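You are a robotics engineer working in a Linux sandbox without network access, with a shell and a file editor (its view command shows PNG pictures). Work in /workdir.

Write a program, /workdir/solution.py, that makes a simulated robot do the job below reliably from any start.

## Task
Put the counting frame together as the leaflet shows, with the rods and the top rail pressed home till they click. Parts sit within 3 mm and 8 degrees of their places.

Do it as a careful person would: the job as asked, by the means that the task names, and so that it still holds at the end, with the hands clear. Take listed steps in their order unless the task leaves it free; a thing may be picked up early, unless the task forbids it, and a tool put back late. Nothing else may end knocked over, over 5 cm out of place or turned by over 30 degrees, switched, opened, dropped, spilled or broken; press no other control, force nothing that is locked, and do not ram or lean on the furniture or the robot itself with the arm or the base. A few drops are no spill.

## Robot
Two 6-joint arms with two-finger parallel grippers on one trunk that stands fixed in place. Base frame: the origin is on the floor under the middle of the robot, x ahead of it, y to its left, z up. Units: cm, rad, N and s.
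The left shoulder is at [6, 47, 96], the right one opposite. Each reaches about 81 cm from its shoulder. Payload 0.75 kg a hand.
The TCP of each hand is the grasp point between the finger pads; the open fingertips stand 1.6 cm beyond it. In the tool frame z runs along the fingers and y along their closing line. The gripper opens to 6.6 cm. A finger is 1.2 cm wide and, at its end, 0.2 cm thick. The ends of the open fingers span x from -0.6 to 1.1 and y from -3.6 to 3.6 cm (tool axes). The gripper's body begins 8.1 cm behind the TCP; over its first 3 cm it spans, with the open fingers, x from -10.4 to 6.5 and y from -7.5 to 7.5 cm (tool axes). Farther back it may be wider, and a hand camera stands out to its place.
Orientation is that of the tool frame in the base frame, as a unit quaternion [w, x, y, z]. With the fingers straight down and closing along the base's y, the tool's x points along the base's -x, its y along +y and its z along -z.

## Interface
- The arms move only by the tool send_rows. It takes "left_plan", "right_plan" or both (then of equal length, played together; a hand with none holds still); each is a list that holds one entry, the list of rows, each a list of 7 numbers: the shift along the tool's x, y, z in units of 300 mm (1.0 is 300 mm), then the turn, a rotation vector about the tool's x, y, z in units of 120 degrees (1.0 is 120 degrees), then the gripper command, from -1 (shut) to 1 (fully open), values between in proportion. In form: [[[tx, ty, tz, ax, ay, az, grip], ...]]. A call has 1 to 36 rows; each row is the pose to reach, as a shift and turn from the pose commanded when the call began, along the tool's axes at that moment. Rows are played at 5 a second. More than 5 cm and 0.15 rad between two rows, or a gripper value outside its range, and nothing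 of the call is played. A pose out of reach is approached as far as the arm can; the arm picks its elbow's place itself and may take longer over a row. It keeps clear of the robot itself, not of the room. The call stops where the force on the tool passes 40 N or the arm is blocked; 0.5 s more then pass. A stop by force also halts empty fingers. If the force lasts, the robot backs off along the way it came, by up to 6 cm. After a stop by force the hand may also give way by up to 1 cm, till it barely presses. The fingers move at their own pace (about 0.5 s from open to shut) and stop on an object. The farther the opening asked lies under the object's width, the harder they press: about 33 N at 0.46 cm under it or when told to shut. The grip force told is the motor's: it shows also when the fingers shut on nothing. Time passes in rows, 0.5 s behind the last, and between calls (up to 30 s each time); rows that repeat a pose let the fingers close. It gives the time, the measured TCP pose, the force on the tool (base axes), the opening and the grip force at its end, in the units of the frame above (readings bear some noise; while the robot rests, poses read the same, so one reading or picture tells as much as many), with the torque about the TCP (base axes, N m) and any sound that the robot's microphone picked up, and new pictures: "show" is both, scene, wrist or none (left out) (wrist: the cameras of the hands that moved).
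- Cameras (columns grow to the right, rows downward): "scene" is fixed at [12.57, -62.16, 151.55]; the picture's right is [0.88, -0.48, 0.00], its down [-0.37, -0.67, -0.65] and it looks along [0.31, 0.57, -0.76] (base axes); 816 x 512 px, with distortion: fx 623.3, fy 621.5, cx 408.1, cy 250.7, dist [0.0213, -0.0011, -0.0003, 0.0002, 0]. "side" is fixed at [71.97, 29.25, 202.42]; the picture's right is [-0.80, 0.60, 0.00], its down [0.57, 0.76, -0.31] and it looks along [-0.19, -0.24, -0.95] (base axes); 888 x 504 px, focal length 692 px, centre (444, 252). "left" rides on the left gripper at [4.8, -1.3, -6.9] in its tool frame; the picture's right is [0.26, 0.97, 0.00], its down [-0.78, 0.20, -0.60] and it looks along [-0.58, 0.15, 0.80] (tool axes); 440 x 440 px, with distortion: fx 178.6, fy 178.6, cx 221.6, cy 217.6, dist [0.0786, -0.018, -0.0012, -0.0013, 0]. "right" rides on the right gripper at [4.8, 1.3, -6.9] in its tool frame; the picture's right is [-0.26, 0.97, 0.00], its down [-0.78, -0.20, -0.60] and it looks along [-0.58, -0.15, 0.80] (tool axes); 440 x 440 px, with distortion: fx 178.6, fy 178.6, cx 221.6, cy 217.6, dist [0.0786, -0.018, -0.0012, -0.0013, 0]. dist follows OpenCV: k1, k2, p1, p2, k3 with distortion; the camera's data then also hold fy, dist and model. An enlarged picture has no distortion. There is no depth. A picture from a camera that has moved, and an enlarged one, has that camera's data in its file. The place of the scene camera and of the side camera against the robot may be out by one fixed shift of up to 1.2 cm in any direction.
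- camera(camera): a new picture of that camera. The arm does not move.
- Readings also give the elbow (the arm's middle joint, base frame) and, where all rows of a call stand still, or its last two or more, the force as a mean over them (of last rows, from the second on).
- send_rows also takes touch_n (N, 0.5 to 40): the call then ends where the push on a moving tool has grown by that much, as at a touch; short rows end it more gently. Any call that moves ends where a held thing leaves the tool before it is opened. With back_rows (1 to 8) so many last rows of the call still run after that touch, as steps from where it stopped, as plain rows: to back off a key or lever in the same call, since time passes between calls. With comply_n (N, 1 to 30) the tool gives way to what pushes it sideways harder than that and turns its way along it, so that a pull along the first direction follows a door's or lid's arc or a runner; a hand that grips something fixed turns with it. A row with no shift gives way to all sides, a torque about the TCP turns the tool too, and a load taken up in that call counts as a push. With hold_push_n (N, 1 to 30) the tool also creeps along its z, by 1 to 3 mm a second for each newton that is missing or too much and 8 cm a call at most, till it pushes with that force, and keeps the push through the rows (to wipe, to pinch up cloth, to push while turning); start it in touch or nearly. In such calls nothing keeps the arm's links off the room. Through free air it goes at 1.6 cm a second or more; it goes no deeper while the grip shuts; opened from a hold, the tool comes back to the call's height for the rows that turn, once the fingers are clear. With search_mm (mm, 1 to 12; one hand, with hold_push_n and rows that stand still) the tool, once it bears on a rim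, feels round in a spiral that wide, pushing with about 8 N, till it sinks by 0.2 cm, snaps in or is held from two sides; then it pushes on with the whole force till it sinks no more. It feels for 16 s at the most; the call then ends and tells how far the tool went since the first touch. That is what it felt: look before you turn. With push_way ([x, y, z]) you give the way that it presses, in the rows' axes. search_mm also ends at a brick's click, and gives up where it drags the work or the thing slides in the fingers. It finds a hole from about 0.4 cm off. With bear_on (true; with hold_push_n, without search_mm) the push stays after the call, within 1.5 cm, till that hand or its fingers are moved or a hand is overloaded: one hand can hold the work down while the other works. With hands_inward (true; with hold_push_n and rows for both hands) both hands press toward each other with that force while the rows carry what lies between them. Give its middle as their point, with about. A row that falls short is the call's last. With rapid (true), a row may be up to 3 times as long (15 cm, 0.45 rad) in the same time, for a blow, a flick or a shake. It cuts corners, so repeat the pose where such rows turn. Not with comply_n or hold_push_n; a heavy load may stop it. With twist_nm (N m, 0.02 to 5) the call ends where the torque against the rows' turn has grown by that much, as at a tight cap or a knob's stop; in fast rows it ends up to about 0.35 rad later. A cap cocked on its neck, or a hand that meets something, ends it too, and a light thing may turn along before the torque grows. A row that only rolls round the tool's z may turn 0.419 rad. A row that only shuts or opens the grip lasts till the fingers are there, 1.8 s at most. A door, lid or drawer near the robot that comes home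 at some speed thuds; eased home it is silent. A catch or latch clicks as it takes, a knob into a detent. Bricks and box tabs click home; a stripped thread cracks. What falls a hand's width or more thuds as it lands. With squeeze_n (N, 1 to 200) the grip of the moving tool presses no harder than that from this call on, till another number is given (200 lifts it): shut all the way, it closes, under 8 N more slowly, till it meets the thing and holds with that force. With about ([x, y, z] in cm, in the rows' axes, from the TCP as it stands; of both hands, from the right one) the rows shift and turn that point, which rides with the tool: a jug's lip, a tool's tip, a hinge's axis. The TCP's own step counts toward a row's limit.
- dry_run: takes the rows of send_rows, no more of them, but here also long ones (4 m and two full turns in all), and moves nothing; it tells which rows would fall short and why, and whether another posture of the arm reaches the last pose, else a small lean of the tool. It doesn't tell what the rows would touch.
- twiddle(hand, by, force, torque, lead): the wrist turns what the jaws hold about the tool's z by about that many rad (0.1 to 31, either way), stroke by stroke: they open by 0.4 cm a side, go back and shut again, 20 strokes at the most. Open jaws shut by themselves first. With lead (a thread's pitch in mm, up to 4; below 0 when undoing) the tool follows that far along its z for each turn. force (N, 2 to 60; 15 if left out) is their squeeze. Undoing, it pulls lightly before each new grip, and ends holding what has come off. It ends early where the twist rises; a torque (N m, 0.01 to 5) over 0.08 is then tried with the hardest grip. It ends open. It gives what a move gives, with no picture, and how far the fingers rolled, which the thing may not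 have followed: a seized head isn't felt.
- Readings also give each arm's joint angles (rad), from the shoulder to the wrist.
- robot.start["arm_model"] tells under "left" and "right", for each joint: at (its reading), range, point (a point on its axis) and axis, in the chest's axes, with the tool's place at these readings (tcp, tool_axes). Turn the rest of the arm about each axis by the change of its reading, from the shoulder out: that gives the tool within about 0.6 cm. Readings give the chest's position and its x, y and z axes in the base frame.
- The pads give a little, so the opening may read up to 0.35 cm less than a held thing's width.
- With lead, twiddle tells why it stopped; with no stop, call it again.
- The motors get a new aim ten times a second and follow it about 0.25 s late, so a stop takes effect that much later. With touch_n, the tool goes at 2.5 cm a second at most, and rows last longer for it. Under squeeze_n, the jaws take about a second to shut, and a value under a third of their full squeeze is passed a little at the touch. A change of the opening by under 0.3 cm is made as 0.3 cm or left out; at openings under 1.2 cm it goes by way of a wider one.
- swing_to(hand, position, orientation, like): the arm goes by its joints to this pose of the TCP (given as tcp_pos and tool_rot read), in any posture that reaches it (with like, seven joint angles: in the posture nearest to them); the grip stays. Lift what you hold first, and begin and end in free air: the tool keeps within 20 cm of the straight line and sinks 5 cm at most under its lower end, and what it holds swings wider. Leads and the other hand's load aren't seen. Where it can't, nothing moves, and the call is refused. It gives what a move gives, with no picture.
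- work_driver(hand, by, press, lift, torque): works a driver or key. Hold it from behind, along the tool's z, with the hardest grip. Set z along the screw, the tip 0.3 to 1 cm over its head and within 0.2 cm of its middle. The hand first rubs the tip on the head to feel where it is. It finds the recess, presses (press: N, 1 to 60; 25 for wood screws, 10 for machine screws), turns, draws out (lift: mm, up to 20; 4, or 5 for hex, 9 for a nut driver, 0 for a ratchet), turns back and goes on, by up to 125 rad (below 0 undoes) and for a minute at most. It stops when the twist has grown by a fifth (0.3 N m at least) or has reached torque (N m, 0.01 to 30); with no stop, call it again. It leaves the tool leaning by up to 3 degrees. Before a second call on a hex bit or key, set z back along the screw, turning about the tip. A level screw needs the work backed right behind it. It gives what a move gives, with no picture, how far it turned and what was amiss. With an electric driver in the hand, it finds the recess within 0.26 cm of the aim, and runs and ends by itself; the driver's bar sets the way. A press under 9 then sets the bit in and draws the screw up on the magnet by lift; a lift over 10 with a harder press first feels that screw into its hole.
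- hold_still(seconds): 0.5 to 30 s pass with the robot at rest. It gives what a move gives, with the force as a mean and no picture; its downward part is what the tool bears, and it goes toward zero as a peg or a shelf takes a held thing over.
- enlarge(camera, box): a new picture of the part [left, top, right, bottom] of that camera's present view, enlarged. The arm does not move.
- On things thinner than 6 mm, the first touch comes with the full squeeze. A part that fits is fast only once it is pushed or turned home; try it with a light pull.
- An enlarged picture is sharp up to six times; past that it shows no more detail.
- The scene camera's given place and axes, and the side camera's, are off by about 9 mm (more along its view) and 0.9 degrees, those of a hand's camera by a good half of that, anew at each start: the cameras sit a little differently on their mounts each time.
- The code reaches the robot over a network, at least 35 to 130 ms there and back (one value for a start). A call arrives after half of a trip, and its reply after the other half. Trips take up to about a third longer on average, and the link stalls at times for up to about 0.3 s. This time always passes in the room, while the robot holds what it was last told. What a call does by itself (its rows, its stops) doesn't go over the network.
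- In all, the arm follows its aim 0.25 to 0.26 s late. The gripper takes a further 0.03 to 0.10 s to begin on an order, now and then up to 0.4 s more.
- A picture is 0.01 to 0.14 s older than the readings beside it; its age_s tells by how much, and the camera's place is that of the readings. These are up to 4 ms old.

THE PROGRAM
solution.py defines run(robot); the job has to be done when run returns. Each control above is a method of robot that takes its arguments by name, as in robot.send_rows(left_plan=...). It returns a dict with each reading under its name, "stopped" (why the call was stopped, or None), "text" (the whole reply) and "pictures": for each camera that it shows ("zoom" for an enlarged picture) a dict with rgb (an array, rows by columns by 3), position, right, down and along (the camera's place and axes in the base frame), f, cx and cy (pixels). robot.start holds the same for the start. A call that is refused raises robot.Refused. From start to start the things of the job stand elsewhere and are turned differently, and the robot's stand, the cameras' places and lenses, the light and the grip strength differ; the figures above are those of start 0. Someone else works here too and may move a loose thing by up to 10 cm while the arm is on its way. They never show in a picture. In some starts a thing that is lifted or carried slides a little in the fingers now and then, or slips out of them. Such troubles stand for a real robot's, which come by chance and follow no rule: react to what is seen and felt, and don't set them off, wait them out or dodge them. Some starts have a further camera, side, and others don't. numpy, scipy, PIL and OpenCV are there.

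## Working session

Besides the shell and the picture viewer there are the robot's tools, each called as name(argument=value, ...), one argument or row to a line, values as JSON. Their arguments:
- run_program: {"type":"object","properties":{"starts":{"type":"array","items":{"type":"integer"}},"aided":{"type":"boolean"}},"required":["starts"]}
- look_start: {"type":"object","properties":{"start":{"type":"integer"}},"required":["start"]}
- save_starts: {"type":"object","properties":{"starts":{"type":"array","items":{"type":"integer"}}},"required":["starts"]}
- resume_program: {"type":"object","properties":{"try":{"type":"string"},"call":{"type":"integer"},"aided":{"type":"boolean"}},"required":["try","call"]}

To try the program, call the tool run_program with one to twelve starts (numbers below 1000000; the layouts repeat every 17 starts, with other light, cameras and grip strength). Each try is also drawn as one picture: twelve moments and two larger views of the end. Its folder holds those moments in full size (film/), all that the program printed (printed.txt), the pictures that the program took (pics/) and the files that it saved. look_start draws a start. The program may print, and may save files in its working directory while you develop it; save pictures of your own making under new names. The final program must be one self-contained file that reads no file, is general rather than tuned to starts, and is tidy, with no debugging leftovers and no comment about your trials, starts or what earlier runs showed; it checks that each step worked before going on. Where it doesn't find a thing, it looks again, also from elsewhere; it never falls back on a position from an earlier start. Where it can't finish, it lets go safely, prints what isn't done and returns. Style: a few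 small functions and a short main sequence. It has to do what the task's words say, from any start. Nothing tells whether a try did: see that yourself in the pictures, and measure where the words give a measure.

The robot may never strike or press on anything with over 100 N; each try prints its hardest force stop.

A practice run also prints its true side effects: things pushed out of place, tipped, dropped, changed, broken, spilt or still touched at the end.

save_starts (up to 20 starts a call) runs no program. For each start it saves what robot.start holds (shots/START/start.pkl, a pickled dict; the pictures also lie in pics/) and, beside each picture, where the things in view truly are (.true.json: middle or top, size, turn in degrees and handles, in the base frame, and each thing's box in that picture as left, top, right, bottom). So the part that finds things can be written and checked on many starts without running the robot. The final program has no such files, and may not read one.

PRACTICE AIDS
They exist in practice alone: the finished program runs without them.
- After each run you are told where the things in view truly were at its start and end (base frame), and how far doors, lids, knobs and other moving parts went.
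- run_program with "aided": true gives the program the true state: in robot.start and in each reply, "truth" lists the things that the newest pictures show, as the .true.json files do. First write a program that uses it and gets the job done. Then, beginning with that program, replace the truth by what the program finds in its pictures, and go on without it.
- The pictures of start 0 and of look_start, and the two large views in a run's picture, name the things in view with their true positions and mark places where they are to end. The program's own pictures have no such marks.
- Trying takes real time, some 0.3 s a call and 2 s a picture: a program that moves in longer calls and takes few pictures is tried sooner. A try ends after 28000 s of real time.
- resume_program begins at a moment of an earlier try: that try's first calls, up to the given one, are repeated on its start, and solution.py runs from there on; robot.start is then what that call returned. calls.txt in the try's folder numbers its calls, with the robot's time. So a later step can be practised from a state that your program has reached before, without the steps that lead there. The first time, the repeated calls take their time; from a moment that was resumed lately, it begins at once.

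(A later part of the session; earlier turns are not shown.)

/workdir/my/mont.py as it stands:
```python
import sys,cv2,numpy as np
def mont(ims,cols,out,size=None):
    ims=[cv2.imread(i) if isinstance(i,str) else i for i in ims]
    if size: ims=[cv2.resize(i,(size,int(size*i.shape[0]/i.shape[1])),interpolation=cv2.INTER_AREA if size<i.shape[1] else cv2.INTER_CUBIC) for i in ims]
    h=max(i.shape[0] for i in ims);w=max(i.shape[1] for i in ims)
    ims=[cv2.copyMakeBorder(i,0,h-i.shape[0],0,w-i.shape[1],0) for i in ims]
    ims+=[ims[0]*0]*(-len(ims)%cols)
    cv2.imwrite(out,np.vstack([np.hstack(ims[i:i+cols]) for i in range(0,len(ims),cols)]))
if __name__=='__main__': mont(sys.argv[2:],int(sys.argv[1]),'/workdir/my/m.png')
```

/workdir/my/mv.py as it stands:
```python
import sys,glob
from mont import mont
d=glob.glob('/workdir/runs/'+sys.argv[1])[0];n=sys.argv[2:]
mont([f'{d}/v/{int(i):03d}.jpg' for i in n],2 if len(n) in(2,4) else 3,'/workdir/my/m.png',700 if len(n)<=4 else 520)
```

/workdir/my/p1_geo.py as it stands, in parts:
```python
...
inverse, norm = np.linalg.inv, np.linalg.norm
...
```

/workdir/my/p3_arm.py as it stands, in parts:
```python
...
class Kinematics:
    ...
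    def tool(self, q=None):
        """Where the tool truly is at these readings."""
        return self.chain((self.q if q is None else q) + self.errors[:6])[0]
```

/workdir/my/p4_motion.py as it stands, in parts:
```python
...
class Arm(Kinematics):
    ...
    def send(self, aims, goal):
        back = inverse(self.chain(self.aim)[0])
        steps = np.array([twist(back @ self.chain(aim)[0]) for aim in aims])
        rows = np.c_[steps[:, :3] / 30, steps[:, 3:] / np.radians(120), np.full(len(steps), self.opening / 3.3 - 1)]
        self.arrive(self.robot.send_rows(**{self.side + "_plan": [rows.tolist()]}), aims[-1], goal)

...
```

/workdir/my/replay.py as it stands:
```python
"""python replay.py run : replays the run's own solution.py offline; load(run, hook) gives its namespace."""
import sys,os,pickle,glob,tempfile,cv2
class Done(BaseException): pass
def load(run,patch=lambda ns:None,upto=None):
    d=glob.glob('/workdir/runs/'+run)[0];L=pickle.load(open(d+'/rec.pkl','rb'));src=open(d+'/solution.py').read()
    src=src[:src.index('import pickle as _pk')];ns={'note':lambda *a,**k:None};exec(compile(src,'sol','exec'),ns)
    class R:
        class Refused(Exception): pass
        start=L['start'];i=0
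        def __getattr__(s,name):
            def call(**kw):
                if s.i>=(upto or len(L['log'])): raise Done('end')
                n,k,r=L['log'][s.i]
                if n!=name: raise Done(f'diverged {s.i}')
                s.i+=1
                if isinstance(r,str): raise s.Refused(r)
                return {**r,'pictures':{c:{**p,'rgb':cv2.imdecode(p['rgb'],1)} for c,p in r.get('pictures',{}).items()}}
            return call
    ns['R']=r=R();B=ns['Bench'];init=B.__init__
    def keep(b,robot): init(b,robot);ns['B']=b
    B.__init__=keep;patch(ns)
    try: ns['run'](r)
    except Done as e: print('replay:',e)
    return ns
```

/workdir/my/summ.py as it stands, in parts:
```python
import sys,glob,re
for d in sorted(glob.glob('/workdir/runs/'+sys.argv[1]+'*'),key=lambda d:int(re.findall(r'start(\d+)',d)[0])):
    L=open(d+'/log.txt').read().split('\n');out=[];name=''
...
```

run_program(
  starts=[13,16,15,14],
  aided=true,
)

```text
start 13: the program ran to its end; ended at 287 s after 162 calls; force stops 0; side effects: none; picture: runs/022_start13/film.png
truly, at the start (base frame, cm): counting frame stand middle [53.4, -15.1, 81.6], turned -92.0 degrees; yellow counting bead middle [64.5, 12.9, 73.9], turned -67.0 degrees; yellow counting bead middle [33.8, -44.6, 73.9], turned -69.0 degrees; yellow counting bead middle [48.0, 15.8, 73.9], turned 128.0 degrees; yellow counting bead middle [30.7, 9.8, 73.9], turned 126.0 degrees; red counting bead middle [30.6, -7.5, 73.9], turned 97.0 degrees; yellow counting bead middle [41.2, -34.3, 73.9], turned 109.0 degrees; yellow counting bead middle [38.9, 5.2, 73.9], turned 164.0 degrees; yellow counting bead middle [38.9, -0.7, 73.9], turned 5.0 degrees; green counting bead middle [48.1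, -33.5, 73.9], turned 11.0 degrees; red counting bead middle [44.3, -44.2, 73.9], turned 93.0 degrees; yellow counting bead middle [48.0, 9.3, 73.9], turned -119.0 degrees; yellow counting bead middle [39.1, 15.7, 73.9], turned 175.0 degrees; yellow counting bead middle [35.4, -34.6, 73.9], turned -88.0 degrees; yellow counting bead middle [31.0, -20.1, 73.9], turned -160.0 degrees; red counting bead middle [57.1, 3.0, 73.9], turned 2.0 degrees
truly, at the end (base frame, cm): counting frame stand middle [53.4, -15.1, 81.6], turned -92.0 degrees; yellow counting bead middle [64.5, 12.9, 73.9], turned -67.0 degrees; yellow counting bead middle [33.8, -44.6, 73.9], turned -69.0 degrees; yellow counting bead middle [48.0, 15.8, 73.9], turned 128.0 degrees; yellow counting bead middle [30.7, 9.8, 73.9], turned 126.0 degrees; red counting bead middle [30.6, -7.5, 73.9], turned 97.0 degrees; yellow counting bead middle [41.2, -34.3, 73.9], turned 109.0 degrees; yellow counting bead middle [38.9, 5.2, 73.9], turned 164.0 degrees; yellow counting bead middle [38.9, -0.7, 73.9], turned 5.0 degrees; green counting bead middle [48.1, -33.5, 73.9], turned 11.0 degrees; red counting bead middle [44.3, -44.2, 73.9], turned 93.0 degrees; yellow counting bead middle [48.0, 9.3, 73.9], turned -119.0 degrees; yellow counting bead middle [39.1, 15.7, 73.9], turned 175.0 degrees; yellow counting bead middle [35.4, -34.6, 73.9], turned -88.0 degrees; yellow counting bead middle [31.0, -20.1, 73.9], turned -160.0 degrees; red counting bead middle [57.1, 3.0, 73.9], turned 2.0 degrees

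start 16: the program ran to its end; ended at 292 s after 166 calls; force stops 0; side effects: none; picture: runs/022_start16/film.png
truly, at the start (base frame, cm): counting frame stand middle [54.5, -5.4, 81.6], turned -95.0 degrees; yellow counting bead middle [49.1, 25.2, 73.9], turned -133.0 degrees; yellow counting bead middle [40.3, -25.2, 73.9], turned -70.0 degrees; yellow counting bead middle [65.9, 19.5, 73.9], turned -74.0 degrees; yellow counting bead middle [42.2, 24.7, 73.9], turned -122.0 degrees; red counting bead middle [45.4, 15.0, 73.9], turned 89.0 degrees; yellow counting bead middle [47.3, -21.0, 73.9], turned -69.0 degrees; yellow counting bead middle [53.5, 10.7, 73.9], turned 28.0 degrees; yellow counting bead middle [58.2, 21.1, 73.9], turned -109.0 degrees; green counting bead middle [53.8, -35.4, 73.9], turned -169.0 degrees; red counting bead middle [37.6, -16.2, 73.9], turned 107.0 degrees; yellow counting bead middle [36.8, 7.6, 73.9], turned -53.0 degrees; yellow counting bead middle [33.4, 24.1, 73.9], turned -7.0 degrees; yellow counting bead middle [36.8, -33.3, 73.9], turned 104.0 degrees; yellow counting bead middle [34.5, -7.7, 73.9], turned -164.0 degrees; red counting bead middle [44.5, -10.4, 73.9], turned -88.0 degrees
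truly, at the end (base frame, cm): counting frame stand middle [54.5, -5.4, 81.6], turned -95.0 degrees; yellow counting bead middle [49.1, 25.2, 73.9], turned -133.0 degrees; yellow counting bead middle [40.3, -25.2, 73.9], turned -70.0 degrees; yellow counting bead middle [65.9, 19.5, 73.9], turned -74.0 degrees; yellow counting bead middle [42.2, 24.7, 73.9], turned -122.0 degrees; red counting bead middle [45.4, 15.0, 73.9], turned 89.0 degrees; yellow counting bead middle [46.9, -21.3, 73.9], turned -71.0 degrees; yellow counting bead middle [53.5, 10.7, 73.9], turned 28.0 degrees; yellow counting bead middle [58.2, 21.1, 73.9], turned -109.0 degrees; green counting bead middle [53.8, -35.4, 73.9], turned -169.0 degrees; red counting bead middle [37.6, -16.2, 73.9], turned 107.0 degrees; yellow counting bead middle [36.8, 7.6, 73.9], turned -53.0 degrees; yellow counting bead middle [33.4, 24.1, 73.9], turned -7.0 degrees; yellow counting bead middle [36.8, -33.3, 73.9], turned 104.0 degrees; yellow counting bead middle [34.5, -7.7, 73.9], turned -164.0 degrees; red counting bead middle [45.3, -9.4, 73.9], turned -94.0 degrees

start 15: the program ran to its end; ended at 297 s after 163 calls; force stops 0; side effects: none; picture: runs/022_start15/film.png
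truly, at the start (base frame, cm): counting frame stand middle [54.7, -0.3, 81.6], turned -89.0 degrees; yellow counting bead middle [36.2, 12.8, 73.9], turned 112.0 degrees; yellow counting bead middle [48.5, -20.9, 73.9], turned 70.0 degrees; yellow counting bead middle [30.5, 5.2, 73.9], turned 177.0 degrees; yellow counting bead middle [47.9, 25.6, 73.9], turned 113.0 degrees; red counting bead middle [41.6, 24.8, 73.9], turned -10.0 degrees; yellow counting bead middle [47.9, -31.0, 73.9], turned -25.0 degrees; yellow counting bead middle [48.3, 31.5, 73.9], turned 98.0 degrees; yellow counting bead middle [33.5, 19.6, 73.9], turned -35.0 degrees; green counting bead middle [57.0, -30.5, 73.9], turned -148.0 degrees; red counting bead middle [46.3, -14.2, 73.9], turned -174.0 degrees; yellow counting bead middle [35.2, 28.8, 73.9], turned 78.0 degrees; yellow counting bead middle [51.0, 16.8, 73.9], turned 152.0 degrees; yellow counting bead middle [41.7, -29.1, 73.9], turned 82.0 degrees; yellow counting bead middle [42.0, 15.5, 73.9], turned -4.0 degrees; red counting bead middle [54.7, 26.2, 73.9], turned 73.0 degrees
truly, at the end (base frame, cm): counting frame stand middle [54.6, -0.3, 81.6], turned -90.0 degrees; yellow counting bead middle [36.2, 12.8, 73.9], turned 112.0 degrees; yellow counting bead middle [48.5, -20.9, 73.9], turned 70.0 degrees; yellow counting bead middle [30.5, 5.2, 73.9], turned 177.0 degrees; yellow counting bead middle [47.9, 25.6, 73.9], turned 113.0 degrees; red counting bead middle [41.6, 24.8, 73.9], turned -10.0 degrees; yellow counting bead middle [47.9, -31.0, 73.9], turned -25.0 degrees; yellow counting bead middle [48.3, 31.5, 73.9], turned 98.0 degrees; yellow counting bead middle [33.5, 19.6, 73.9], turned -35.0 degrees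; green counting bead middle [57.0, -30.5, 73.9], turned -148.0 degrees; red counting bead middle [46.3, -14.2, 73.9], turned -174.0 degrees; yellow counting bead middle [35.2, 28.8, 73.9], turned 78.0 degrees; yellow counting bead middle [51.0, 16.8, 73.9], turned 152.0 degrees; yellow counting bead middle [41.7, -29.1, 73.9], turned 82.0 degrees; yellow counting bead middle [42.0, 15.5, 73.9], turned -4.0 degrees; red counting bead middle [54.7, 26.2, 73.9], turned 73.0 degrees

start 14: the program ran to its end; ended at 292 s after 161 calls; force stops 0; side effects: none; picture: runs/022_start14/film.png
truly, at the start (base frame, cm): counting frame stand middle [43.1, -8.9, 81.6], turned -90.0 degrees; yellow counting bead middle [23.7, 5.9, 73.9], turned -142.0 degrees; yellow counting bead middle [33.7, -31.8, 73.9], turned 49.0 degrees; yellow counting bead middle [54.2, 15.1, 73.9], turned -74.0 degrees; yellow counting bead middle [40.0, 5.8, 73.9], turned 151.0 degrees; red counting bead middle [40.8, 12.0, 73.9], turned -1.0 degrees; yellow counting bead middle [50.4, -41.6, 73.9], turned 0.0 degrees; yellow counting bead middle [21.2, 13.6, 73.9], turned 15.0 degrees; yellow counting bead middle [34.1, 4.5, 73.9], turned 0.0 degrees; green counting bead middle [39.8, -39.0, 73.9], turned -148.0 degrees; red counting bead middle [27.0, -30.2, 73.9], turned -25.0 degrees; yellow counting bead middle [46.1, 5.1, 73.9], turned -95.0 degrees; yellow counting bead middle [36.9, 18.8, 73.9], turned 22.0 degrees; yellow counting bead middle [24.9, -37.7, 73.9], turned -75.0 degrees; yellow counting bead middle [34.4, -22.1, 73.9], turned 93.0 degrees; red counting bead middle [47.9, 13.9, 73.9], turned -144.0 degrees
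truly, at the end (base frame, cm): counting frame stand middle [43.1, -8.9, 81.6], turned -90.0 degrees; yellow counting bead middle [23.7, 5.9, 73.9], turned -142.0 degrees; yellow counting bead middle [33.7, -31.8, 73.9], turned 49.0 degrees; yellow counting bead middle [54.2, 15.1, 73.9], turned -74.0 degrees; yellow counting bead middle [40.0, 5.8, 73.9], turned 151.0 degrees; red counting bead middle [40.8, 12.0, 73.9], turned -1.0 degrees; yellow counting bead middle [50.4, -41.6, 73.9], turned 0.0 degrees; yellow counting bead middle [21.2, 13.6, 73.9], turned 15.0 degrees; yellow counting bead middle [34.1, 4.5, 73.9], turned 0.0 degrees; green counting bead middle [39.8, -39.0, 73.9], turned -148.0 degrees; red counting bead middle [27.0, -30.2, 73.9], turned -25.0 degrees; yellow counting bead middle [46.1, 5.1, 73.9], turned -95.0 degrees; yellow counting bead middle [36.9, 18.8, 73.9], turned 22.0 degrees; yellow counting bead middle [24.9, -37.7, 73.9], turned -75.0 degrees; yellow counting bead middle [34.4, -22.1, 73.9], turned 93.0 degrees; red counting bead middle [47.9, 13.9, 73.9], turned -144.0 degrees
```

```bash
cd /workdir/runs; for s in 13 16 15 14; do echo "== $s"; grep -E "INSPECT rod|\] press|LEAN|MISSED|BLOCK|plan press| with" 022_start$s/log.txt | cut -c1-100; done; cd ../my; python mv.py 022_start16 2 4 9 11 14 15
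```

```text
== 13
[32]   with right 0.97 [ 54.81 -34.67  73.52] pitch 40 az -2 24
[55] INSPECT rod 0.85 [ 0.02  0.    0.01  0.14  0.35 -0.  ] v9
[55] plan press 0.99 right [0.92 0.4 ] (0.3, -0.7, 0.2)
[59] LEAN [0.29 0.01 0.  ]
[62] press 3 [0.01 0.01 0.05] [ 0.08 -0.1   0.18] [ 1.1 -2.9  8.4]
[63] press 4 [0.03 0.06 0.09] [ 0.45  0.11 -0.21] [10.6  8.  -2.3]
[64] press 8 [-0.02  0.12  0.08] [0.43 0.08 0.43] [ 8.5  7.3 -0.1]
[65] press 12 [-0.12  0.02  0.05] [0.57 0.43 0.08] [7.8 5.9 3.8]
[66] press 16 [-0.16  0.03  0.03] [0.68 0.57 0.17] [7.8 6.  7.3]
[67] press 20 [-0.23  0.04 -0.01] [ 0.93  0.98 -0.18] [ 7.7  4.4 10.2]
[68] press 24 [-0.29 -0.03 -0.04] [0.74 1.18 0.09] [ 8.1  4.  13.1]
[75] INSPECT rod 0.83 [ 0.02  0.   -0.05 -0.64 -0.33  0.  ] v13
[75]   with right 0.98 [ 55.58 -38.7   73.37] pitch 40 az -17 16
[99] INSPECT rod 0.87 [-0.   -0.    0.05  0.52 -0.5  -0.  ] v22
[99] plan press 0.97 right [0.92 0.4 ] (0.3, -0.7, 0.2)
[103] LEAN [ 0.18 -0.12  0.  ]
[106] press 3 [0.06 0.05 0.12] [ 0.56 -0.38  0.  ] [6.3 2.3 6.7]
[107] press 4 [-0.03 -0.01  0.13] [ 0.44  0.15 -0.36] [10.3  7.5 -1.8]
[108] press 8 [-0.15 -0.04  0.14] [ 0.04  0.07 -0.28] [6.4 4.9 2.3]
[109] press 12 [-0.2   0.01  0.12] [0.31 0.31 0.07] [5.9 4.5 4.1]
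[110] press 16 [-0.32  0.04  0.09] [ 0.28  0.82 -0.77] [4.2 1.9 7.6]
[111] press 20 [-0.39  0.12  0.09] [ 0.64  0.96 -0.12] [ 5.1  3.9 13.4]
[112] press 24 [-0.41  0.11 -0.02] [0.68 1.34 0.27] [ 8.   3.6 17.6]
[119] INSPECT rod 0.83 [-0.    0.   -0.04 -0.5   0.13  0.  ] v26
[119]   with right 0.59 [ 56.59 -42.85  73.53] pitch 40 az -26 -8
[141] INSPECT rod 0.89 [ 0.   -0.01  0.03  1.51  0.28  0.  ] v35
[141] plan press 0.96 right [0.92 0.4 ] (0.3, -0.7, 0.2)
[145] LEAN [-0.01  0.06  0.  ]
[148] press 3 [0.04 0.17 0.12] [ 0.26 -0.39  0.5 ] [1.9 1.9 6.8]
[149] press 4 [ 0.06 -0.01  0.13] [0.34 0.02 0.26] [ 9.6  7.2 -1.2]
[150] press 8 [ 0.02 -0.04  0.13] [0.44 0.16 0.37] [9.4 6.8 0.8]
[151] press 12 [-0.   -0.03  0.1 ] [0.83 0.24 0.3 ] [7.3 6.6 4.7]
[152] press 16 [-0.01 -0.09  0.07] [0.4  0.43 0.01] [8.6 4.7 8.7]
[153] press 20 [-0.09 -0.12 -0.03] [ 0.25  0.53 -0.06] [ 9.9  4.4 10.2]
[160] INSPECT rod 0.89 [-0.   -0.   -0.06  0.64 -0.03  0.  ] v39
== 16
[32]   with right 0.88 [ 55.18 -27.93  73.55] pitch 40 az 0 38
[57] INSPECT rod 0.84 [ 0.04 -0.    0.11  2.08 -0.72 -0.  ] v9
[57] plan press 0.99 right [0.47 0.88] (0.3, -0.7, 0.2)
[60] LEAN [0.93 0.05 0.  ]
[64] press 3 [ 0.01  0.02 -0.05] [-0.    0.09 -0.01] [2.5 1.3 6.3]
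[65] press 4 [-0.03 -0.01 -0.01] [-0.49  0.18 -0.19] [14.8  8.9 -2.5]
[66] press 8 [-0.04 -0.03 -0.02] [-0.76 -0.21 -0.25] [11.1  5.4 -0.1]
[67] press 12 [-0.1  -0.05 -0.01] [-1.37 -0.48  0.  ] [2.9 1.6 5.3]
[68] press 16 [-0.14 -0.06 -0.02] [-1.45 -0.77  0.5 ] [-0.3  1.2  8.8]
[69] press 20 [-0.16 -0.07 -0.02] [-1.78 -0.99  0.58] [ 1.5  1.2 11.5]
[70] press 24 [-0.19 -0.11 -0.12] [-2.37 -1.14  0.68] [ 3.3  1.5 13.8]
[75] INSPECT rod 0.86 [ 0.03  0.01 -0.08 -0.19 -0.59  0.  ] v13
[75]   with right 0.99 [ 54.53 -23.7   73.38] pitch 40 az 40 22
[100] INSPECT rod 0.84 [-0.   -0.    0.05  0.22 -0.05  0.  ] v22
[100] plan press 0.97 right [0.59 0.81] (0.3, -0.7, 0.2)
[103] LEAN [0.28 0.09 0.  ]
[106] press 3 [0.02 0.13 0.3 ] [ 0.38 -0.79  0.12] [-0.7  0.5 10.5]
[107] press 4 [-0.06  0.26  0.28] [ 0.71 -0.23  0.32] [12.3  7.1 -1.1]
[108] press 8 [-0.13  0.18  0.27] [ 0.36 -0.73  0.19] [8.4 4.7 0.3]
[109] press 12 [-0.14  0.16  0.28] [ 0.12 -0.62  0.44] [7.4 5.9 5.4]
[110] press 16 [-0.17  0.09  0.17] [-0.38 -0.75  0.49] [10.6  7.2  7.5]
[115] INSPECT rod 0.88 [ 0.01  0.   -0.03 -0.56 -0.09  0.  ] v26
[115]   with right 0.56 [ 54.04 -19.39  73.48] pitch 40 az 40 -10
[142] INSPECT rod 0.88 [ 0.04 -0.    0.04  1.81 -0.17  0.  ] v35
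[142] plan press 0.99 right [0.93 0.37] (0.3, -0.7, 0.2)
[146] LEAN [0.19 0.01 0.  ]
[150] press 3 [-0.03 -0.01  0.12] [-0.75 -0.41 -0.09] [-1.6 -4.   8. ]
[151] press 4 [0.04 0.06 0.11] [-0.42  0.15 -0.49] [ 8.2  6.  -1.9]
[152] press 8 [-0.09  0.08  0.09] [-0.06 -0.1   0.05] [11.2  9.1  0.8]
[153] press 12 [-0.13  0.04  0.09] [0.23 0.05 0.05] [7.7 6.2 4.2]
[154] press 16 [-0.17 -0.05  0.09] [ 0.19  0.63 -0.55] [5.  4.4 6.7]
[155] press 20 [-0.22  0.06  0.11] [ 0.62  0.45 -0.15] [ 6.4  7.8 10.4]
[156] press 24 [-0.25  0.03  0.1 ] [ 0.92  0.91 -0.26] [ 6.9  5.5 12.6]
[157] press 28 [-0.25 -0.13 -0.01] [ 0.95  1.55 -0.49] [ 7.4  6.1 17.7]
[164] INSPECT rod 0.85 [ 0.02  0.   -0.07  0.51 -0.3   0.  ] v39
== 15
[32]   with right 0.93 [ 56.27 -22.75  73.73] pitch 40 az 0 43
[56] INSPECT rod 0.87 [ 0.01 -0.    0.01  1.16 -0.37  0.  ] v9
[56] plan press 0.99 right [0.4  0.92] (0.3, -0.7, 0.2)
[59] LEAN [-0.03 -0.16 -0.  ]
[63] press 3 [ 0.14 -0.04  0.05] [-0.09 -0.12 -0.93] [6.2 4.5 7.4]
[64] press 4 [-0.05  0.09  0.07] [-0.22 -0.12 -0.44] [-11.8  -9.3   8. ]
[65] press 8 [0.03 0.17 0.07] [-0.8  -0.54 -0.31] [-10.9  -9.3  11.5]
[66] press 12 [0.04 0.23 0.04] [-0.54 -0.72 -0.16] [-5.9 -4.8 14.8]
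[67] press 16 [0.02 0.27 0.04] [-0.47 -1.24  0.25] [-4.8 -2.8 15.8]
[68] press 20 [ 0.09  0.15 -0.05] [-1.06 -0.42 -0.02] [-3.5 -2.5 19.3]
[73] INSPECT rod 0.89 [ 0.03  0.   -0.08 -0.12 -0.21  0.  ] v13
[73]   with right 0.99 [ 56.31 -18.46  73.75] pitch 40 az 40 26
[99] INSPECT rod 0.83 [ 0.02  0.    0.03  0.3   0.24 -0.  ] v22
[99] plan press 0.95 right [0.53 0.85] (0.3, -0.7, 0.2)
[102] LEAN [ 0.07  0.08 -0.  ]
[107] press 3 [-0.08  0.2   0.01] [0.73 0.27 0.7 ] [-0.7 -0.9  9. ]
[108] press 4 [ 0.08 -0.05  0.04] [-0.09  0.05  0.67] [11.6  9.9 -4. ]
[109] press 8 [ 0.05 -0.09  0.03] [-0.16 -0.22  0.71] [ 9.9  8.5 -1.2]
[110] press 12 [ 0.02 -0.16  0.  ] [-0.38  0.31  0.71] [6.7 7.1 4.1]
[111] press 16 [ 0.01 -0.21  0.02] [-0.75  0.03  0.96] [4.3 3.2 7.3]
[112] press 20 [ 0.06 -0.25  0.  ] [-1.13 -0.68  0.67] [4.2 3.8 9.9]
[113] press 24 [-0.01 -0.33 -0.03] [-1.77 -0.18  0.63] [-0.5  0.7 13.1]
[114] press 28 [-0.05 -0.33 -0.11] [-1.82  0.02  0.77] [ 1.1  2.6 15.2]
[119] INSPECT rod 0.84 [ 0.01  0.   -0.06 -0.84 -0.28 -0.  ] v26
[119]   with right 0.57 [ 56.4  -14.41  73.94] pitch 40 az 32 -6
[143] INSPECT rod 0.89 [-0.   -0.01  0.01  0.9   0.21 -0.  ] v35
[143] plan press 0.99 right [0.9  0.44] (0.3, -0.7, 0.2)
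[147] LEAN [0.17 0.02 0.  ]
[151] press 3 [-0.05 -0.1  -0.04] [-0.02 -0.5  -0.27] [2.9 1.  5.8]
[152] press 4 [-0.04 -0.1  -0.01] [-0.36 -0.13  0.41] [ 9.1 10.  -3.5]
[153] press 8 [-0.07 -0.13 -0.02] [ 0.22  0.41 -0.17] [ 8.   7.5 -1.2]
[154] press 12 [-0.17 -0.16 -0.11] [ 0.27  0.83 -0.43] [4.6 4.5 3.5]
[161] INSPECT rod 0.88 [-0.   -0.   -0.07 -0.17  0.04 -0.  ] v39
== 14
[32]   with right 0.96 [ 46.34 -32.84  73.47] pitch 40 az 39 34
[55] INSPECT rod 0.86 [-0.01 -0.01  0.    0.99 -0.02  0.  ] v9
[55] plan press 1.0 right [0.53 0.85] (0.3, -0.7, 0.2)
[58] LEAN [ 0.15 -0.02 -0.  ]
[61] press 3 [ 0.15 -0.05  0.27] [ 0.99 -0.12 -0.75] [ 1.7  2.5 10.4]
[62] press 4 [0.01 0.03 0.27] [ 0.77  0.09 -0.2 ] [ 9.   6.6 -1. ]
[63] press 8 [-0.08  0.02  0.26] [ 0.54 -0.36  0.24] [6.2 5.8 2.6]
[64] press 12 [-0.11 -0.02  0.25] [-0.01 -0.27  0.02] [4.6 3.5 5.4]
[65] press 16 [-0.13 -0.02  0.25] [-0.12 -0.02 -0.34] [3.8 4.2 9.2]
[66] press 20 [-0.18 -0.1   0.16] [-0.76 -0.26  0.36] [ 5.4  7.1 12.8]
[71] INSPECT rod 0.84 [ 0.01  0.   -0.07 -0.03  0.01  0.  ] v13
[71]   with right 0.98 [ 46.36 -28.69  73.4 ] pitch 40 az 47 26
[89] BLOCKED (0, 0)
[102] INSPECT rod 0.85 [ 0.01 -0.    0.02  0.4   0.43 -0.  ] v26
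[102] plan press 1.0 right [0.64 0.77] (0.3, -0.7, 0.2)
[105] LEAN [ 0.08  0.08 -0.  ]
[108] press 3 [ 0.19 -0.11  0.22] [ 0.51 -0.35 -0.19] [1.9 0.9 9. ]
[109] press 4 [ 0.18 -0.16  0.23] [ 0.14 -0.36 -0.79] [8.5 7.7 0. ]
[110] press 8 [ 0.14 -0.17  0.22] [ 0.19  0.09 -0.68] [5.5 6.  1.6]
[111] press 12 [ 0.13 -0.2   0.21] [ 0.19  0.1  -0.68] [3.4 4.1 6.1]
[112] press 16 [ 0.03 -0.23  0.2 ] [-0.39  0.08 -0.31] [ 6.8  6.5 10. ]
[113] press 20 [-0.01 -0.31  0.11] [-0.62  0.46 -0.44] [ 7.3  6.7 12.4]
[118] INSPECT rod 0.85 [-0.    0.   -0.07 -0.82 -0.1  -0.  ] v30
[118]   with right 0.57 [ 46.56 -24.54  73.46] pitch 40 az 55 -6
[142] INSPECT rod 0.87 [-0.01 -0.    0.03  0.58 -0.12  0.  ] v39
[142] plan press 1.0 right [0.83 0.56] (0.3, -0.7, 0.2)
[146] LEAN [ 0.03 -0.02  0.  ]
[149] press 3 [-0.08  0.17  0.24] [ 0.44 -0.37  0.67] [1.7 2.5 9.4]
[150] press 4 [0.01 0.1  0.23] [ 0.68 -0.34 -0.04] [ 2.5  1.4 10.9]
[151] press 8 [0.04 0.05 0.22] [ 0.45 -0.41 -0.19] [ 0.4 -0.7 11.4]
[152] press 12 [-0.04  0.01  0.11] [-0.03 -0.35 -0.31] [ 2.2  0.4 17.1]
[159] INSPECT rod 0.87 [-0.   -0.   -0.04 -0.15 -0.1   0.  ] v43
```

View /workdir/my/m.png

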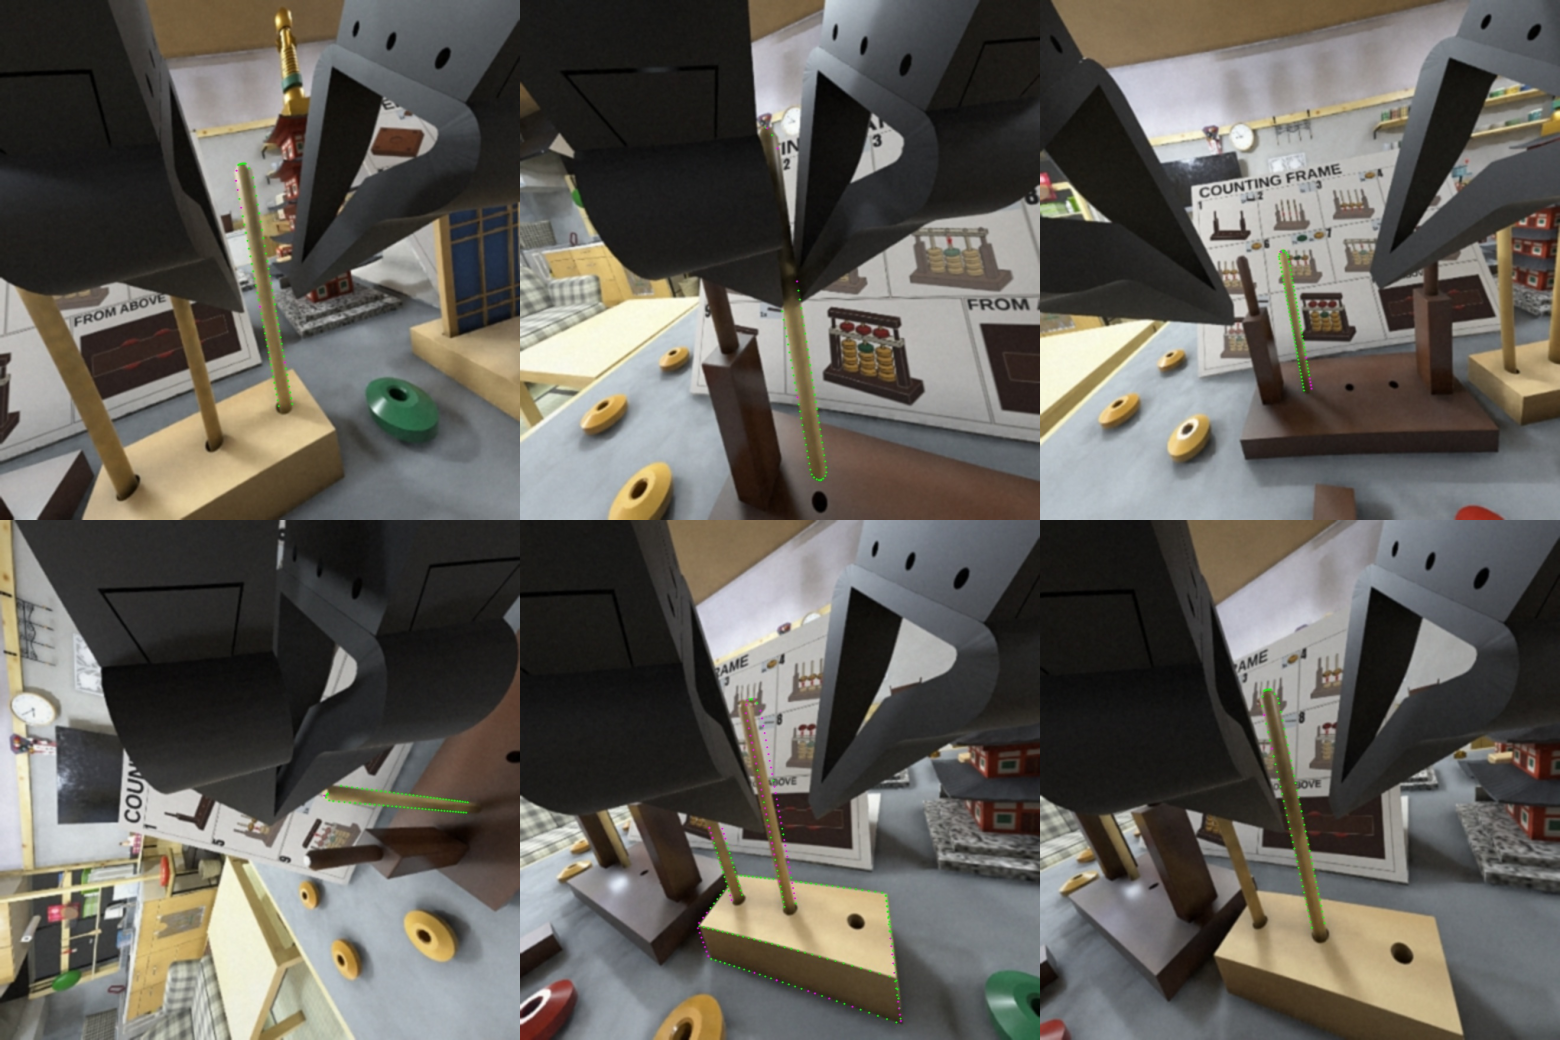

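```bash
cd /workdir/my; cat > moved.py <<'E'
import pickle,sys,glob,numpy as np
for run in sys.argv[1:]:
  for d in sorted(glob.glob('/workdir/runs/'+run)):
    L=pickle.load(open(d+'/rec.pkl','rb'));last={};print('==',d)
    for i,(n,k,r) in enumerate(L['log']):
        if isinstance(r,str) or 'truth' not in r: continue
        T=r['truth'];T=T['things'] if isinstance(T,dict) else T
        if i==4: print(T[1])
        for t in T:
            key=t.get('id',t['name']);c=np.array(t['centre'])
            near=[(np.linalg.norm(c-p),kk) for kk,(p,j,nm) in last.items() if nm==t['name']]
            dist,kk=min(near,default=(99,None))
            if dist>3: last[len(last)]=(c,i,t['name']);continue
            if dist>0.25 and c[2]<74.2 and last[kk][0][2]<74.2: print(last[kk][1]+1,'->',i+1,t['name'],last[kk][0],c)
            last[kk]=(c,i,t['name'])
E
python moved.py 022_start16; grep -nE "^\[(3[3-9]|4.|7[5-9]|8.|11[5-9]|12.)\]" ../runs/022_start16/log.txt | grep -v come_down | cut -c1-120
```

```text
== /workdir/runs/022_start16
{'name': 'yellow counting bead', 'centre': [49.1, 25.2, 73.9], 'size': [3.6, 3.6, 1.9], 'yaw': -133.0, 'tilt': 0, 'foot_top_z': [73.0, 74.9]}
125 -> 126 yellow counting bead [ 47.3 -21.   73.9] [ 46.9 -21.3  73.9]
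125 -> 126 red counting bead [ 44.5 -10.4  73.9] [45.4 -9.4 74.1]
35:[35] sight holder 0.88 [-0.18  0.06 -0.15] v1
38:[38] sight rod 0.84 [ 0.01 -0.01  0.06] v2
39:[39] at grasp [ 0.1   0.19  0.03 -0.    0.    0.01]
40:[42] held rod 0.78 [ 0.08  0.02  0.38 -0.01 -0.01  0.01] 0.62 v3
41:[42] carry 0.99
42:[45] held rod 0.83 [ 0.26 -0.09 -0.13 -0.   -0.03 -0.  ] 0.62 v4
43:[45] sight stand 0.89 [-0.2  -0.03  0.02] [0.35 0.36] v5
47:[49] held rod 0.81 [ 0.12 -0.06 -0.08 -0.01 -0.02  0.  ] 0.62 v6
48:[49] sight stand 0.87 [-0.01 -0.05 -0.01] [0.34 0.51] v7
68:[75] sight stand 0.94 [ 0.02 -0.01  0.  ] [-0.4   0.15] v12
69:[75] INSPECT rod 0.86 [ 0.03  0.01 -0.08 -0.19 -0.59  0.  ] v13
70:[75] PLAN rod None 0.99
71:[75]   with right 0.99 [ 54.53 -23.7   73.38] pitch 40 az 40 22
72:[79] sight holder 0.79 [-0.    0.1   0.14] v14
74:[81] sight rod 0.88 [ 0.2   0.21 -0.04] v15
75:[82] at grasp [ 0.   -0.03  0.02  0.   -0.    0.  ]
76:[85] held rod 0.81 [ 0.01  0.04 -0.15 -0.01  0.02  0.01] 0.62 v16
77:[85] carry 0.99
78:[89] held rod 0.8 [ 0.19 -0.03  0.12 -0.   -0.02  0.  ] 0.62 v17
79:[89] sight stand 0.84 [-0.01  0.05 -0.06] [-0.18 -0.13] v18
100:[115] sight stand 0.93 [-0.02 -0.02 -0.  ] [-0.32  0.02] v25
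101:[115] INSPECT rod 0.88 [ 0.01  0.   -0.03 -0.56 -0.09  0.  ] v26
102:[115] PLAN rod None 0.56
103:[115]   with right 0.56 [ 54.04 -19.39  73.48] pitch 40 az 40 -10
104:[118] sight holder 0.86 [ 0.03 -0.01 -0.08] v27
106:[120] sight rod 0.88 [ 0.19 -0.02  0.07] v28
107:[121] at grasp [ 0.12  0.11  0.04  0.   -0.    0.  ]
108:[124] held rod 0.74 [ 0.08  0.05 -0.03  0.01 -0.04 -0.  ] 0.64 v29
109:[124] carry 0.69
110:[128] held rod 0.86 [ 0.06  0.01 -0.08 -0.01  0.05  0.01] 0.64 v30
111:[128] sight stand 0.89 [-0.   -0.   -0.06] [-0.21  0.21] v31
```

```bash
cd /workdir/my; cat > t16.py <<'E'
from replay import *
import numpy as np
np.set_printoptions(precision=2,suppress=True,linewidth=200)
def patch(ns):
    A=ns['Arm'];send=A.send
    def s(arm,aims,goal):
        i=ns['R'].i
        if 122<=i<=127:
            print('call',i+1,'rows',len(aims),'goal',goal)
            for a in aims: print('    ',a,(arm.tool(a)@arm.in_hand)[:3,3],arm.tool(a)[:3,3])
        send(arm,aims,goal)
        if 122<=i<=127: print('  got',arm.q,(arm.tool()@arm.in_hand)[:3,3],arm.force)
    A.send=s
load('022_start16',patch,128)
E
python t16.py
```

```text
call 123 rows 6 goal [ 0.48  0.45  1.65  0.23  0.44 -0.37]
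     [ 0.48  0.48  1.68  0.31  0.33 -0.46] [ 55.52 -18.55  76.5 ] [ 55.04 -18.12  87.57]
     [ 0.48  0.46  1.68  0.28  0.35 -0.44] [ 55.49 -18.51  77.41] [ 55.02 -18.08  88.47]
     [ 0.48  0.45  1.67  0.27  0.37 -0.42] [ 55.47 -18.47  78.31] [ 54.99 -18.04  89.38]
     [ 0.48  0.43  1.66  0.25  0.39 -0.4 ] [ 55.44 -18.43  79.22] [ 54.97 -17.99  90.29]
     [ 0.49  0.42  1.65  0.23  0.42 -0.39] [ 55.42 -18.38  80.13] [ 54.94 -17.95  91.19]
     [ 0.49  0.4   1.64  0.22  0.44 -0.37] [ 55.39 -18.34  81.03] [ 54.91 -17.91  92.1 ]
  got [ 0.49  0.45  1.66  0.21  0.44 -0.36] [ 54.14 -19.2   77.55] [ -1.1  -1.4 -10.6]
call 125 rows 2 goal [ 0.49  0.37  1.58  0.16  0.6  -0.31]
     [ 0.49  0.36  1.6   0.19  0.52 -0.34] [ 55.4  -18.22  83.94] [ 54.78 -17.92  94.86]
     [ 0.49  0.32  1.56  0.16  0.6  -0.3 ] [ 55.13 -18.47  86.71] [ 54.52 -18.1   97.62]
  got [ 0.49  0.37  1.58  0.17  0.59 -0.31] [ 54.33 -19.06  83.17] [-0.8 -0.6 -9.6]
call 126 rows 12 goal [ 0.98  0.61  1.37 -0.74  1.04  1.53]
     [ 0.49  0.36  1.56  0.16  0.6  -0.3 ] [ 54.76 -18.67  84.45] [ 54.53 -18.09  95.37]
     [ 0.53  0.38  1.55  0.08  0.64 -0.14] [ 53.1  -17.45  83.46] [ 53.5  -16.79  94.37]
     [ 0.58  0.41  1.53 -0.    0.68  0.03] [ 51.58 -16.36  82.59] [ 52.5  -15.62  93.46]
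     [ 0.62  0.43  1.51 -0.09  0.72  0.2 ] [ 50.23 -15.37  81.82] [ 51.55 -14.56  92.65]
     [ 0.67  0.45  1.49 -0.17  0.76  0.36] [ 49.07 -14.44  81.17] [ 50.67 -13.58  91.95]
     [ 0.71  0.47  1.47 -0.25  0.8   0.53] [ 48.11 -13.52  80.61] [ 49.84 -12.65  91.38]
     [ 0.76  0.49  1.45 -0.33  0.84  0.7 ] [ 47.35 -12.6   80.16] [ 49.07 -11.76  90.93]
     [ 0.8   0.52  1.43 -0.41  0.88  0.86] [ 46.79 -11.64  79.82] [ 48.35 -10.88  90.62]
     [ 0.85  0.54  1.41 -0.5   0.92  1.03] [ 46.42 -10.62  79.6 ] [47.68 -9.98 90.44]
     [ 0.89  0.56  1.39 -0.58  0.96  1.2 ] [46.22 -9.51 79.51] [47.02 -9.05 90.41]
     [ 0.93  0.58  1.37 -0.66  1.    1.36] [46.18 -8.29 79.59] [46.37 -8.07 90.53]
     [ 0.98  0.6   1.35 -0.74  1.05  1.53] [46.25 -6.95 79.86] [45.71 -7.02 90.78]
  got [ 0.97  0.6   1.37 -0.73  1.03  1.52] [45.8  -7.41 79.  ] [ -8.9 -14.7   0.4]
call 127 rows 3 goal [ 0.84  0.74  1.15 -0.69  1.01  1.35]
     [ 0.93  0.65  1.28 -0.72  1.03  1.47] [48.98 -7.23 79.47] [48.5  -7.37 90.4 ]
     [ 0.88  0.7   1.21 -0.7   1.02  1.41] [51.64 -7.73 79.16] [51.15 -7.87 90.09]
     [ 0.83  0.74  1.13 -0.69  1.01  1.35] [54.31 -8.45 78.84] [53.79 -8.58 89.77]
  got [ 0.84  0.75  1.14 -0.68  1.02  1.35] [53.56 -8.86 77.95] [-13.9 -13.5   0.1]
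replay: end
```

```bash
cd /workdir/my; ls ../runs/022_start16/film | head -20; python - <<'E'
from mont import mont
import glob
f=sorted(glob.glob('/workdir/runs/022_start16/film/*'))
mont([f[i] for i in (7,8,9,10)],2,'/workdir/my/m.png',800)
E
```

```text
00_0s.png
01_19s.png
02_40s.png
03_81s.png
04_97s.png
05_116s.png
06_139s.png
07_165s.png
08_194s.png
09_218s.png
10_256s.png
11_292s.png
```

View /workdir/my/m.png

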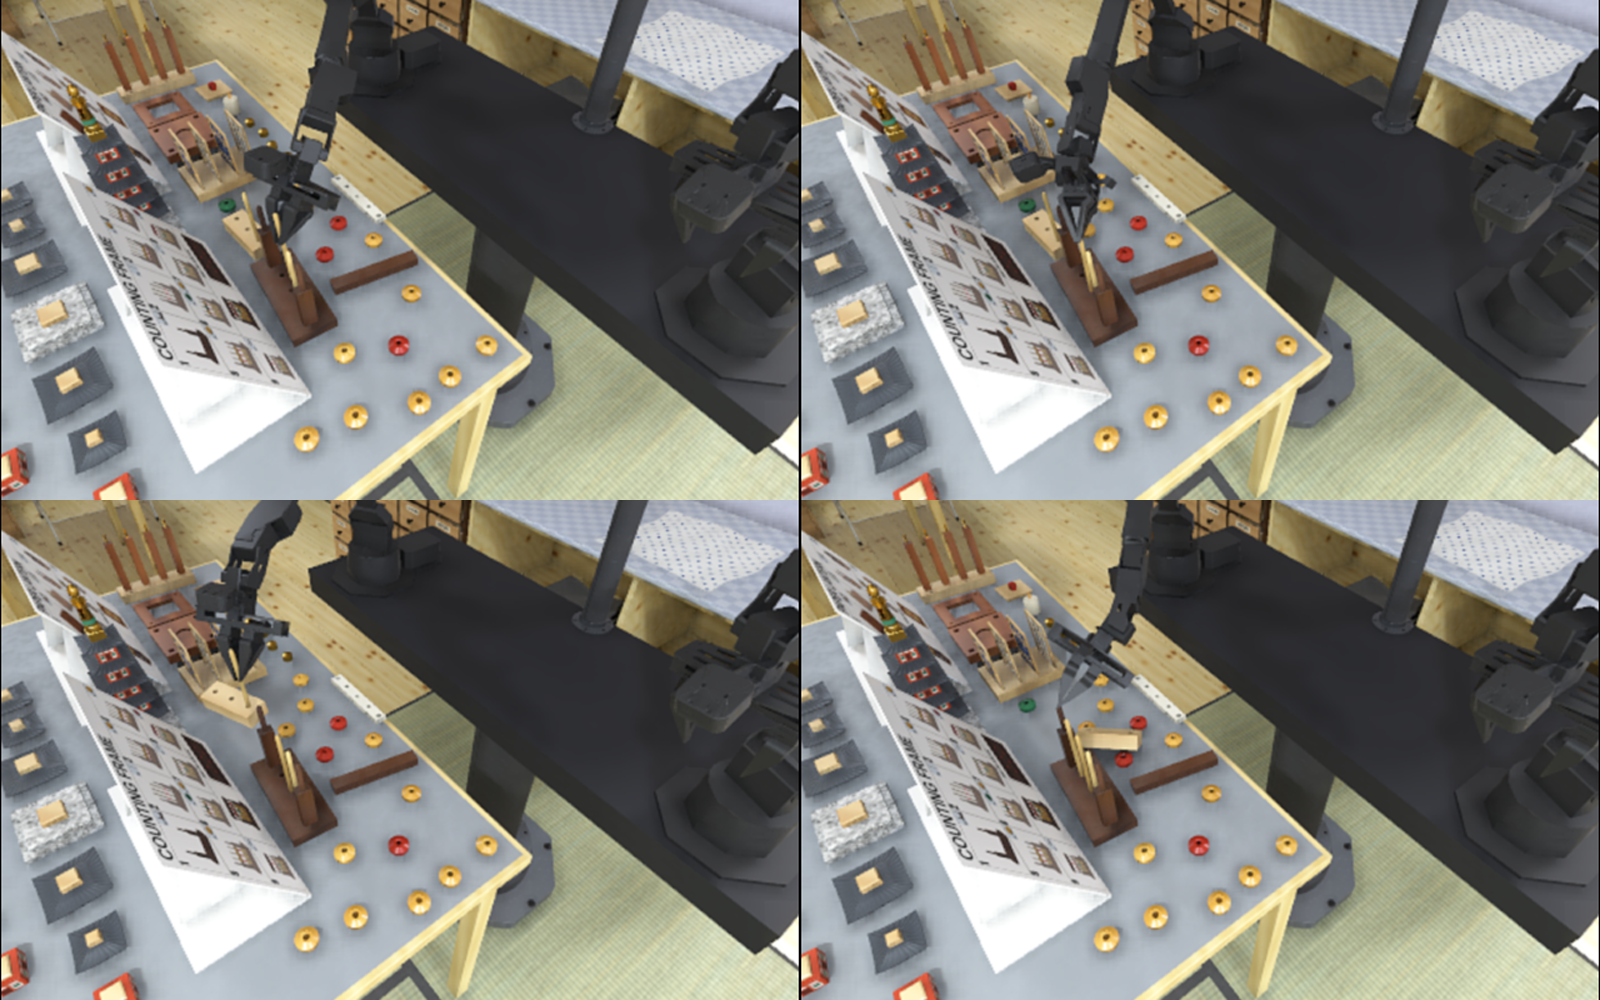

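```bash
cd /workdir/my
cat > ends.py <<'E'
import glob,sys,cv2,numpy as np,re
ds=[d for p in sys.argv[1:] for d in sorted(glob.glob('/workdir/runs/'+p+'*'),key=lambda d:int(re.findall(r'start(\d+)',d)[0]))]
ims=[]
for d in ds:
    f=sorted(glob.glob(d+'/film/*'));im=cv2.imread(f[-1]);h,w=im.shape[:2]
    im=cv2.resize(im[int(h*.12):int(h*.85),int(w*.1):int(w*.7)],(400,304),interpolation=cv2.INTER_AREA);cv2.putText(im,d.split('/')[-1],(4,18),0,.6,(0,0,255),2);ims.append(im)
n=5 if len(ims)>12 else 4
ims+=[ims[0]*0]*(-len(ims)%n)
cv2.imwrite('m.png',np.vstack([np.hstack(ims[i:i+n]) for i in range(0,len(ims),n)]))
E
python ends.py 019 020 022_start13 022_start14 022_start15
```

```text
(no output)
```

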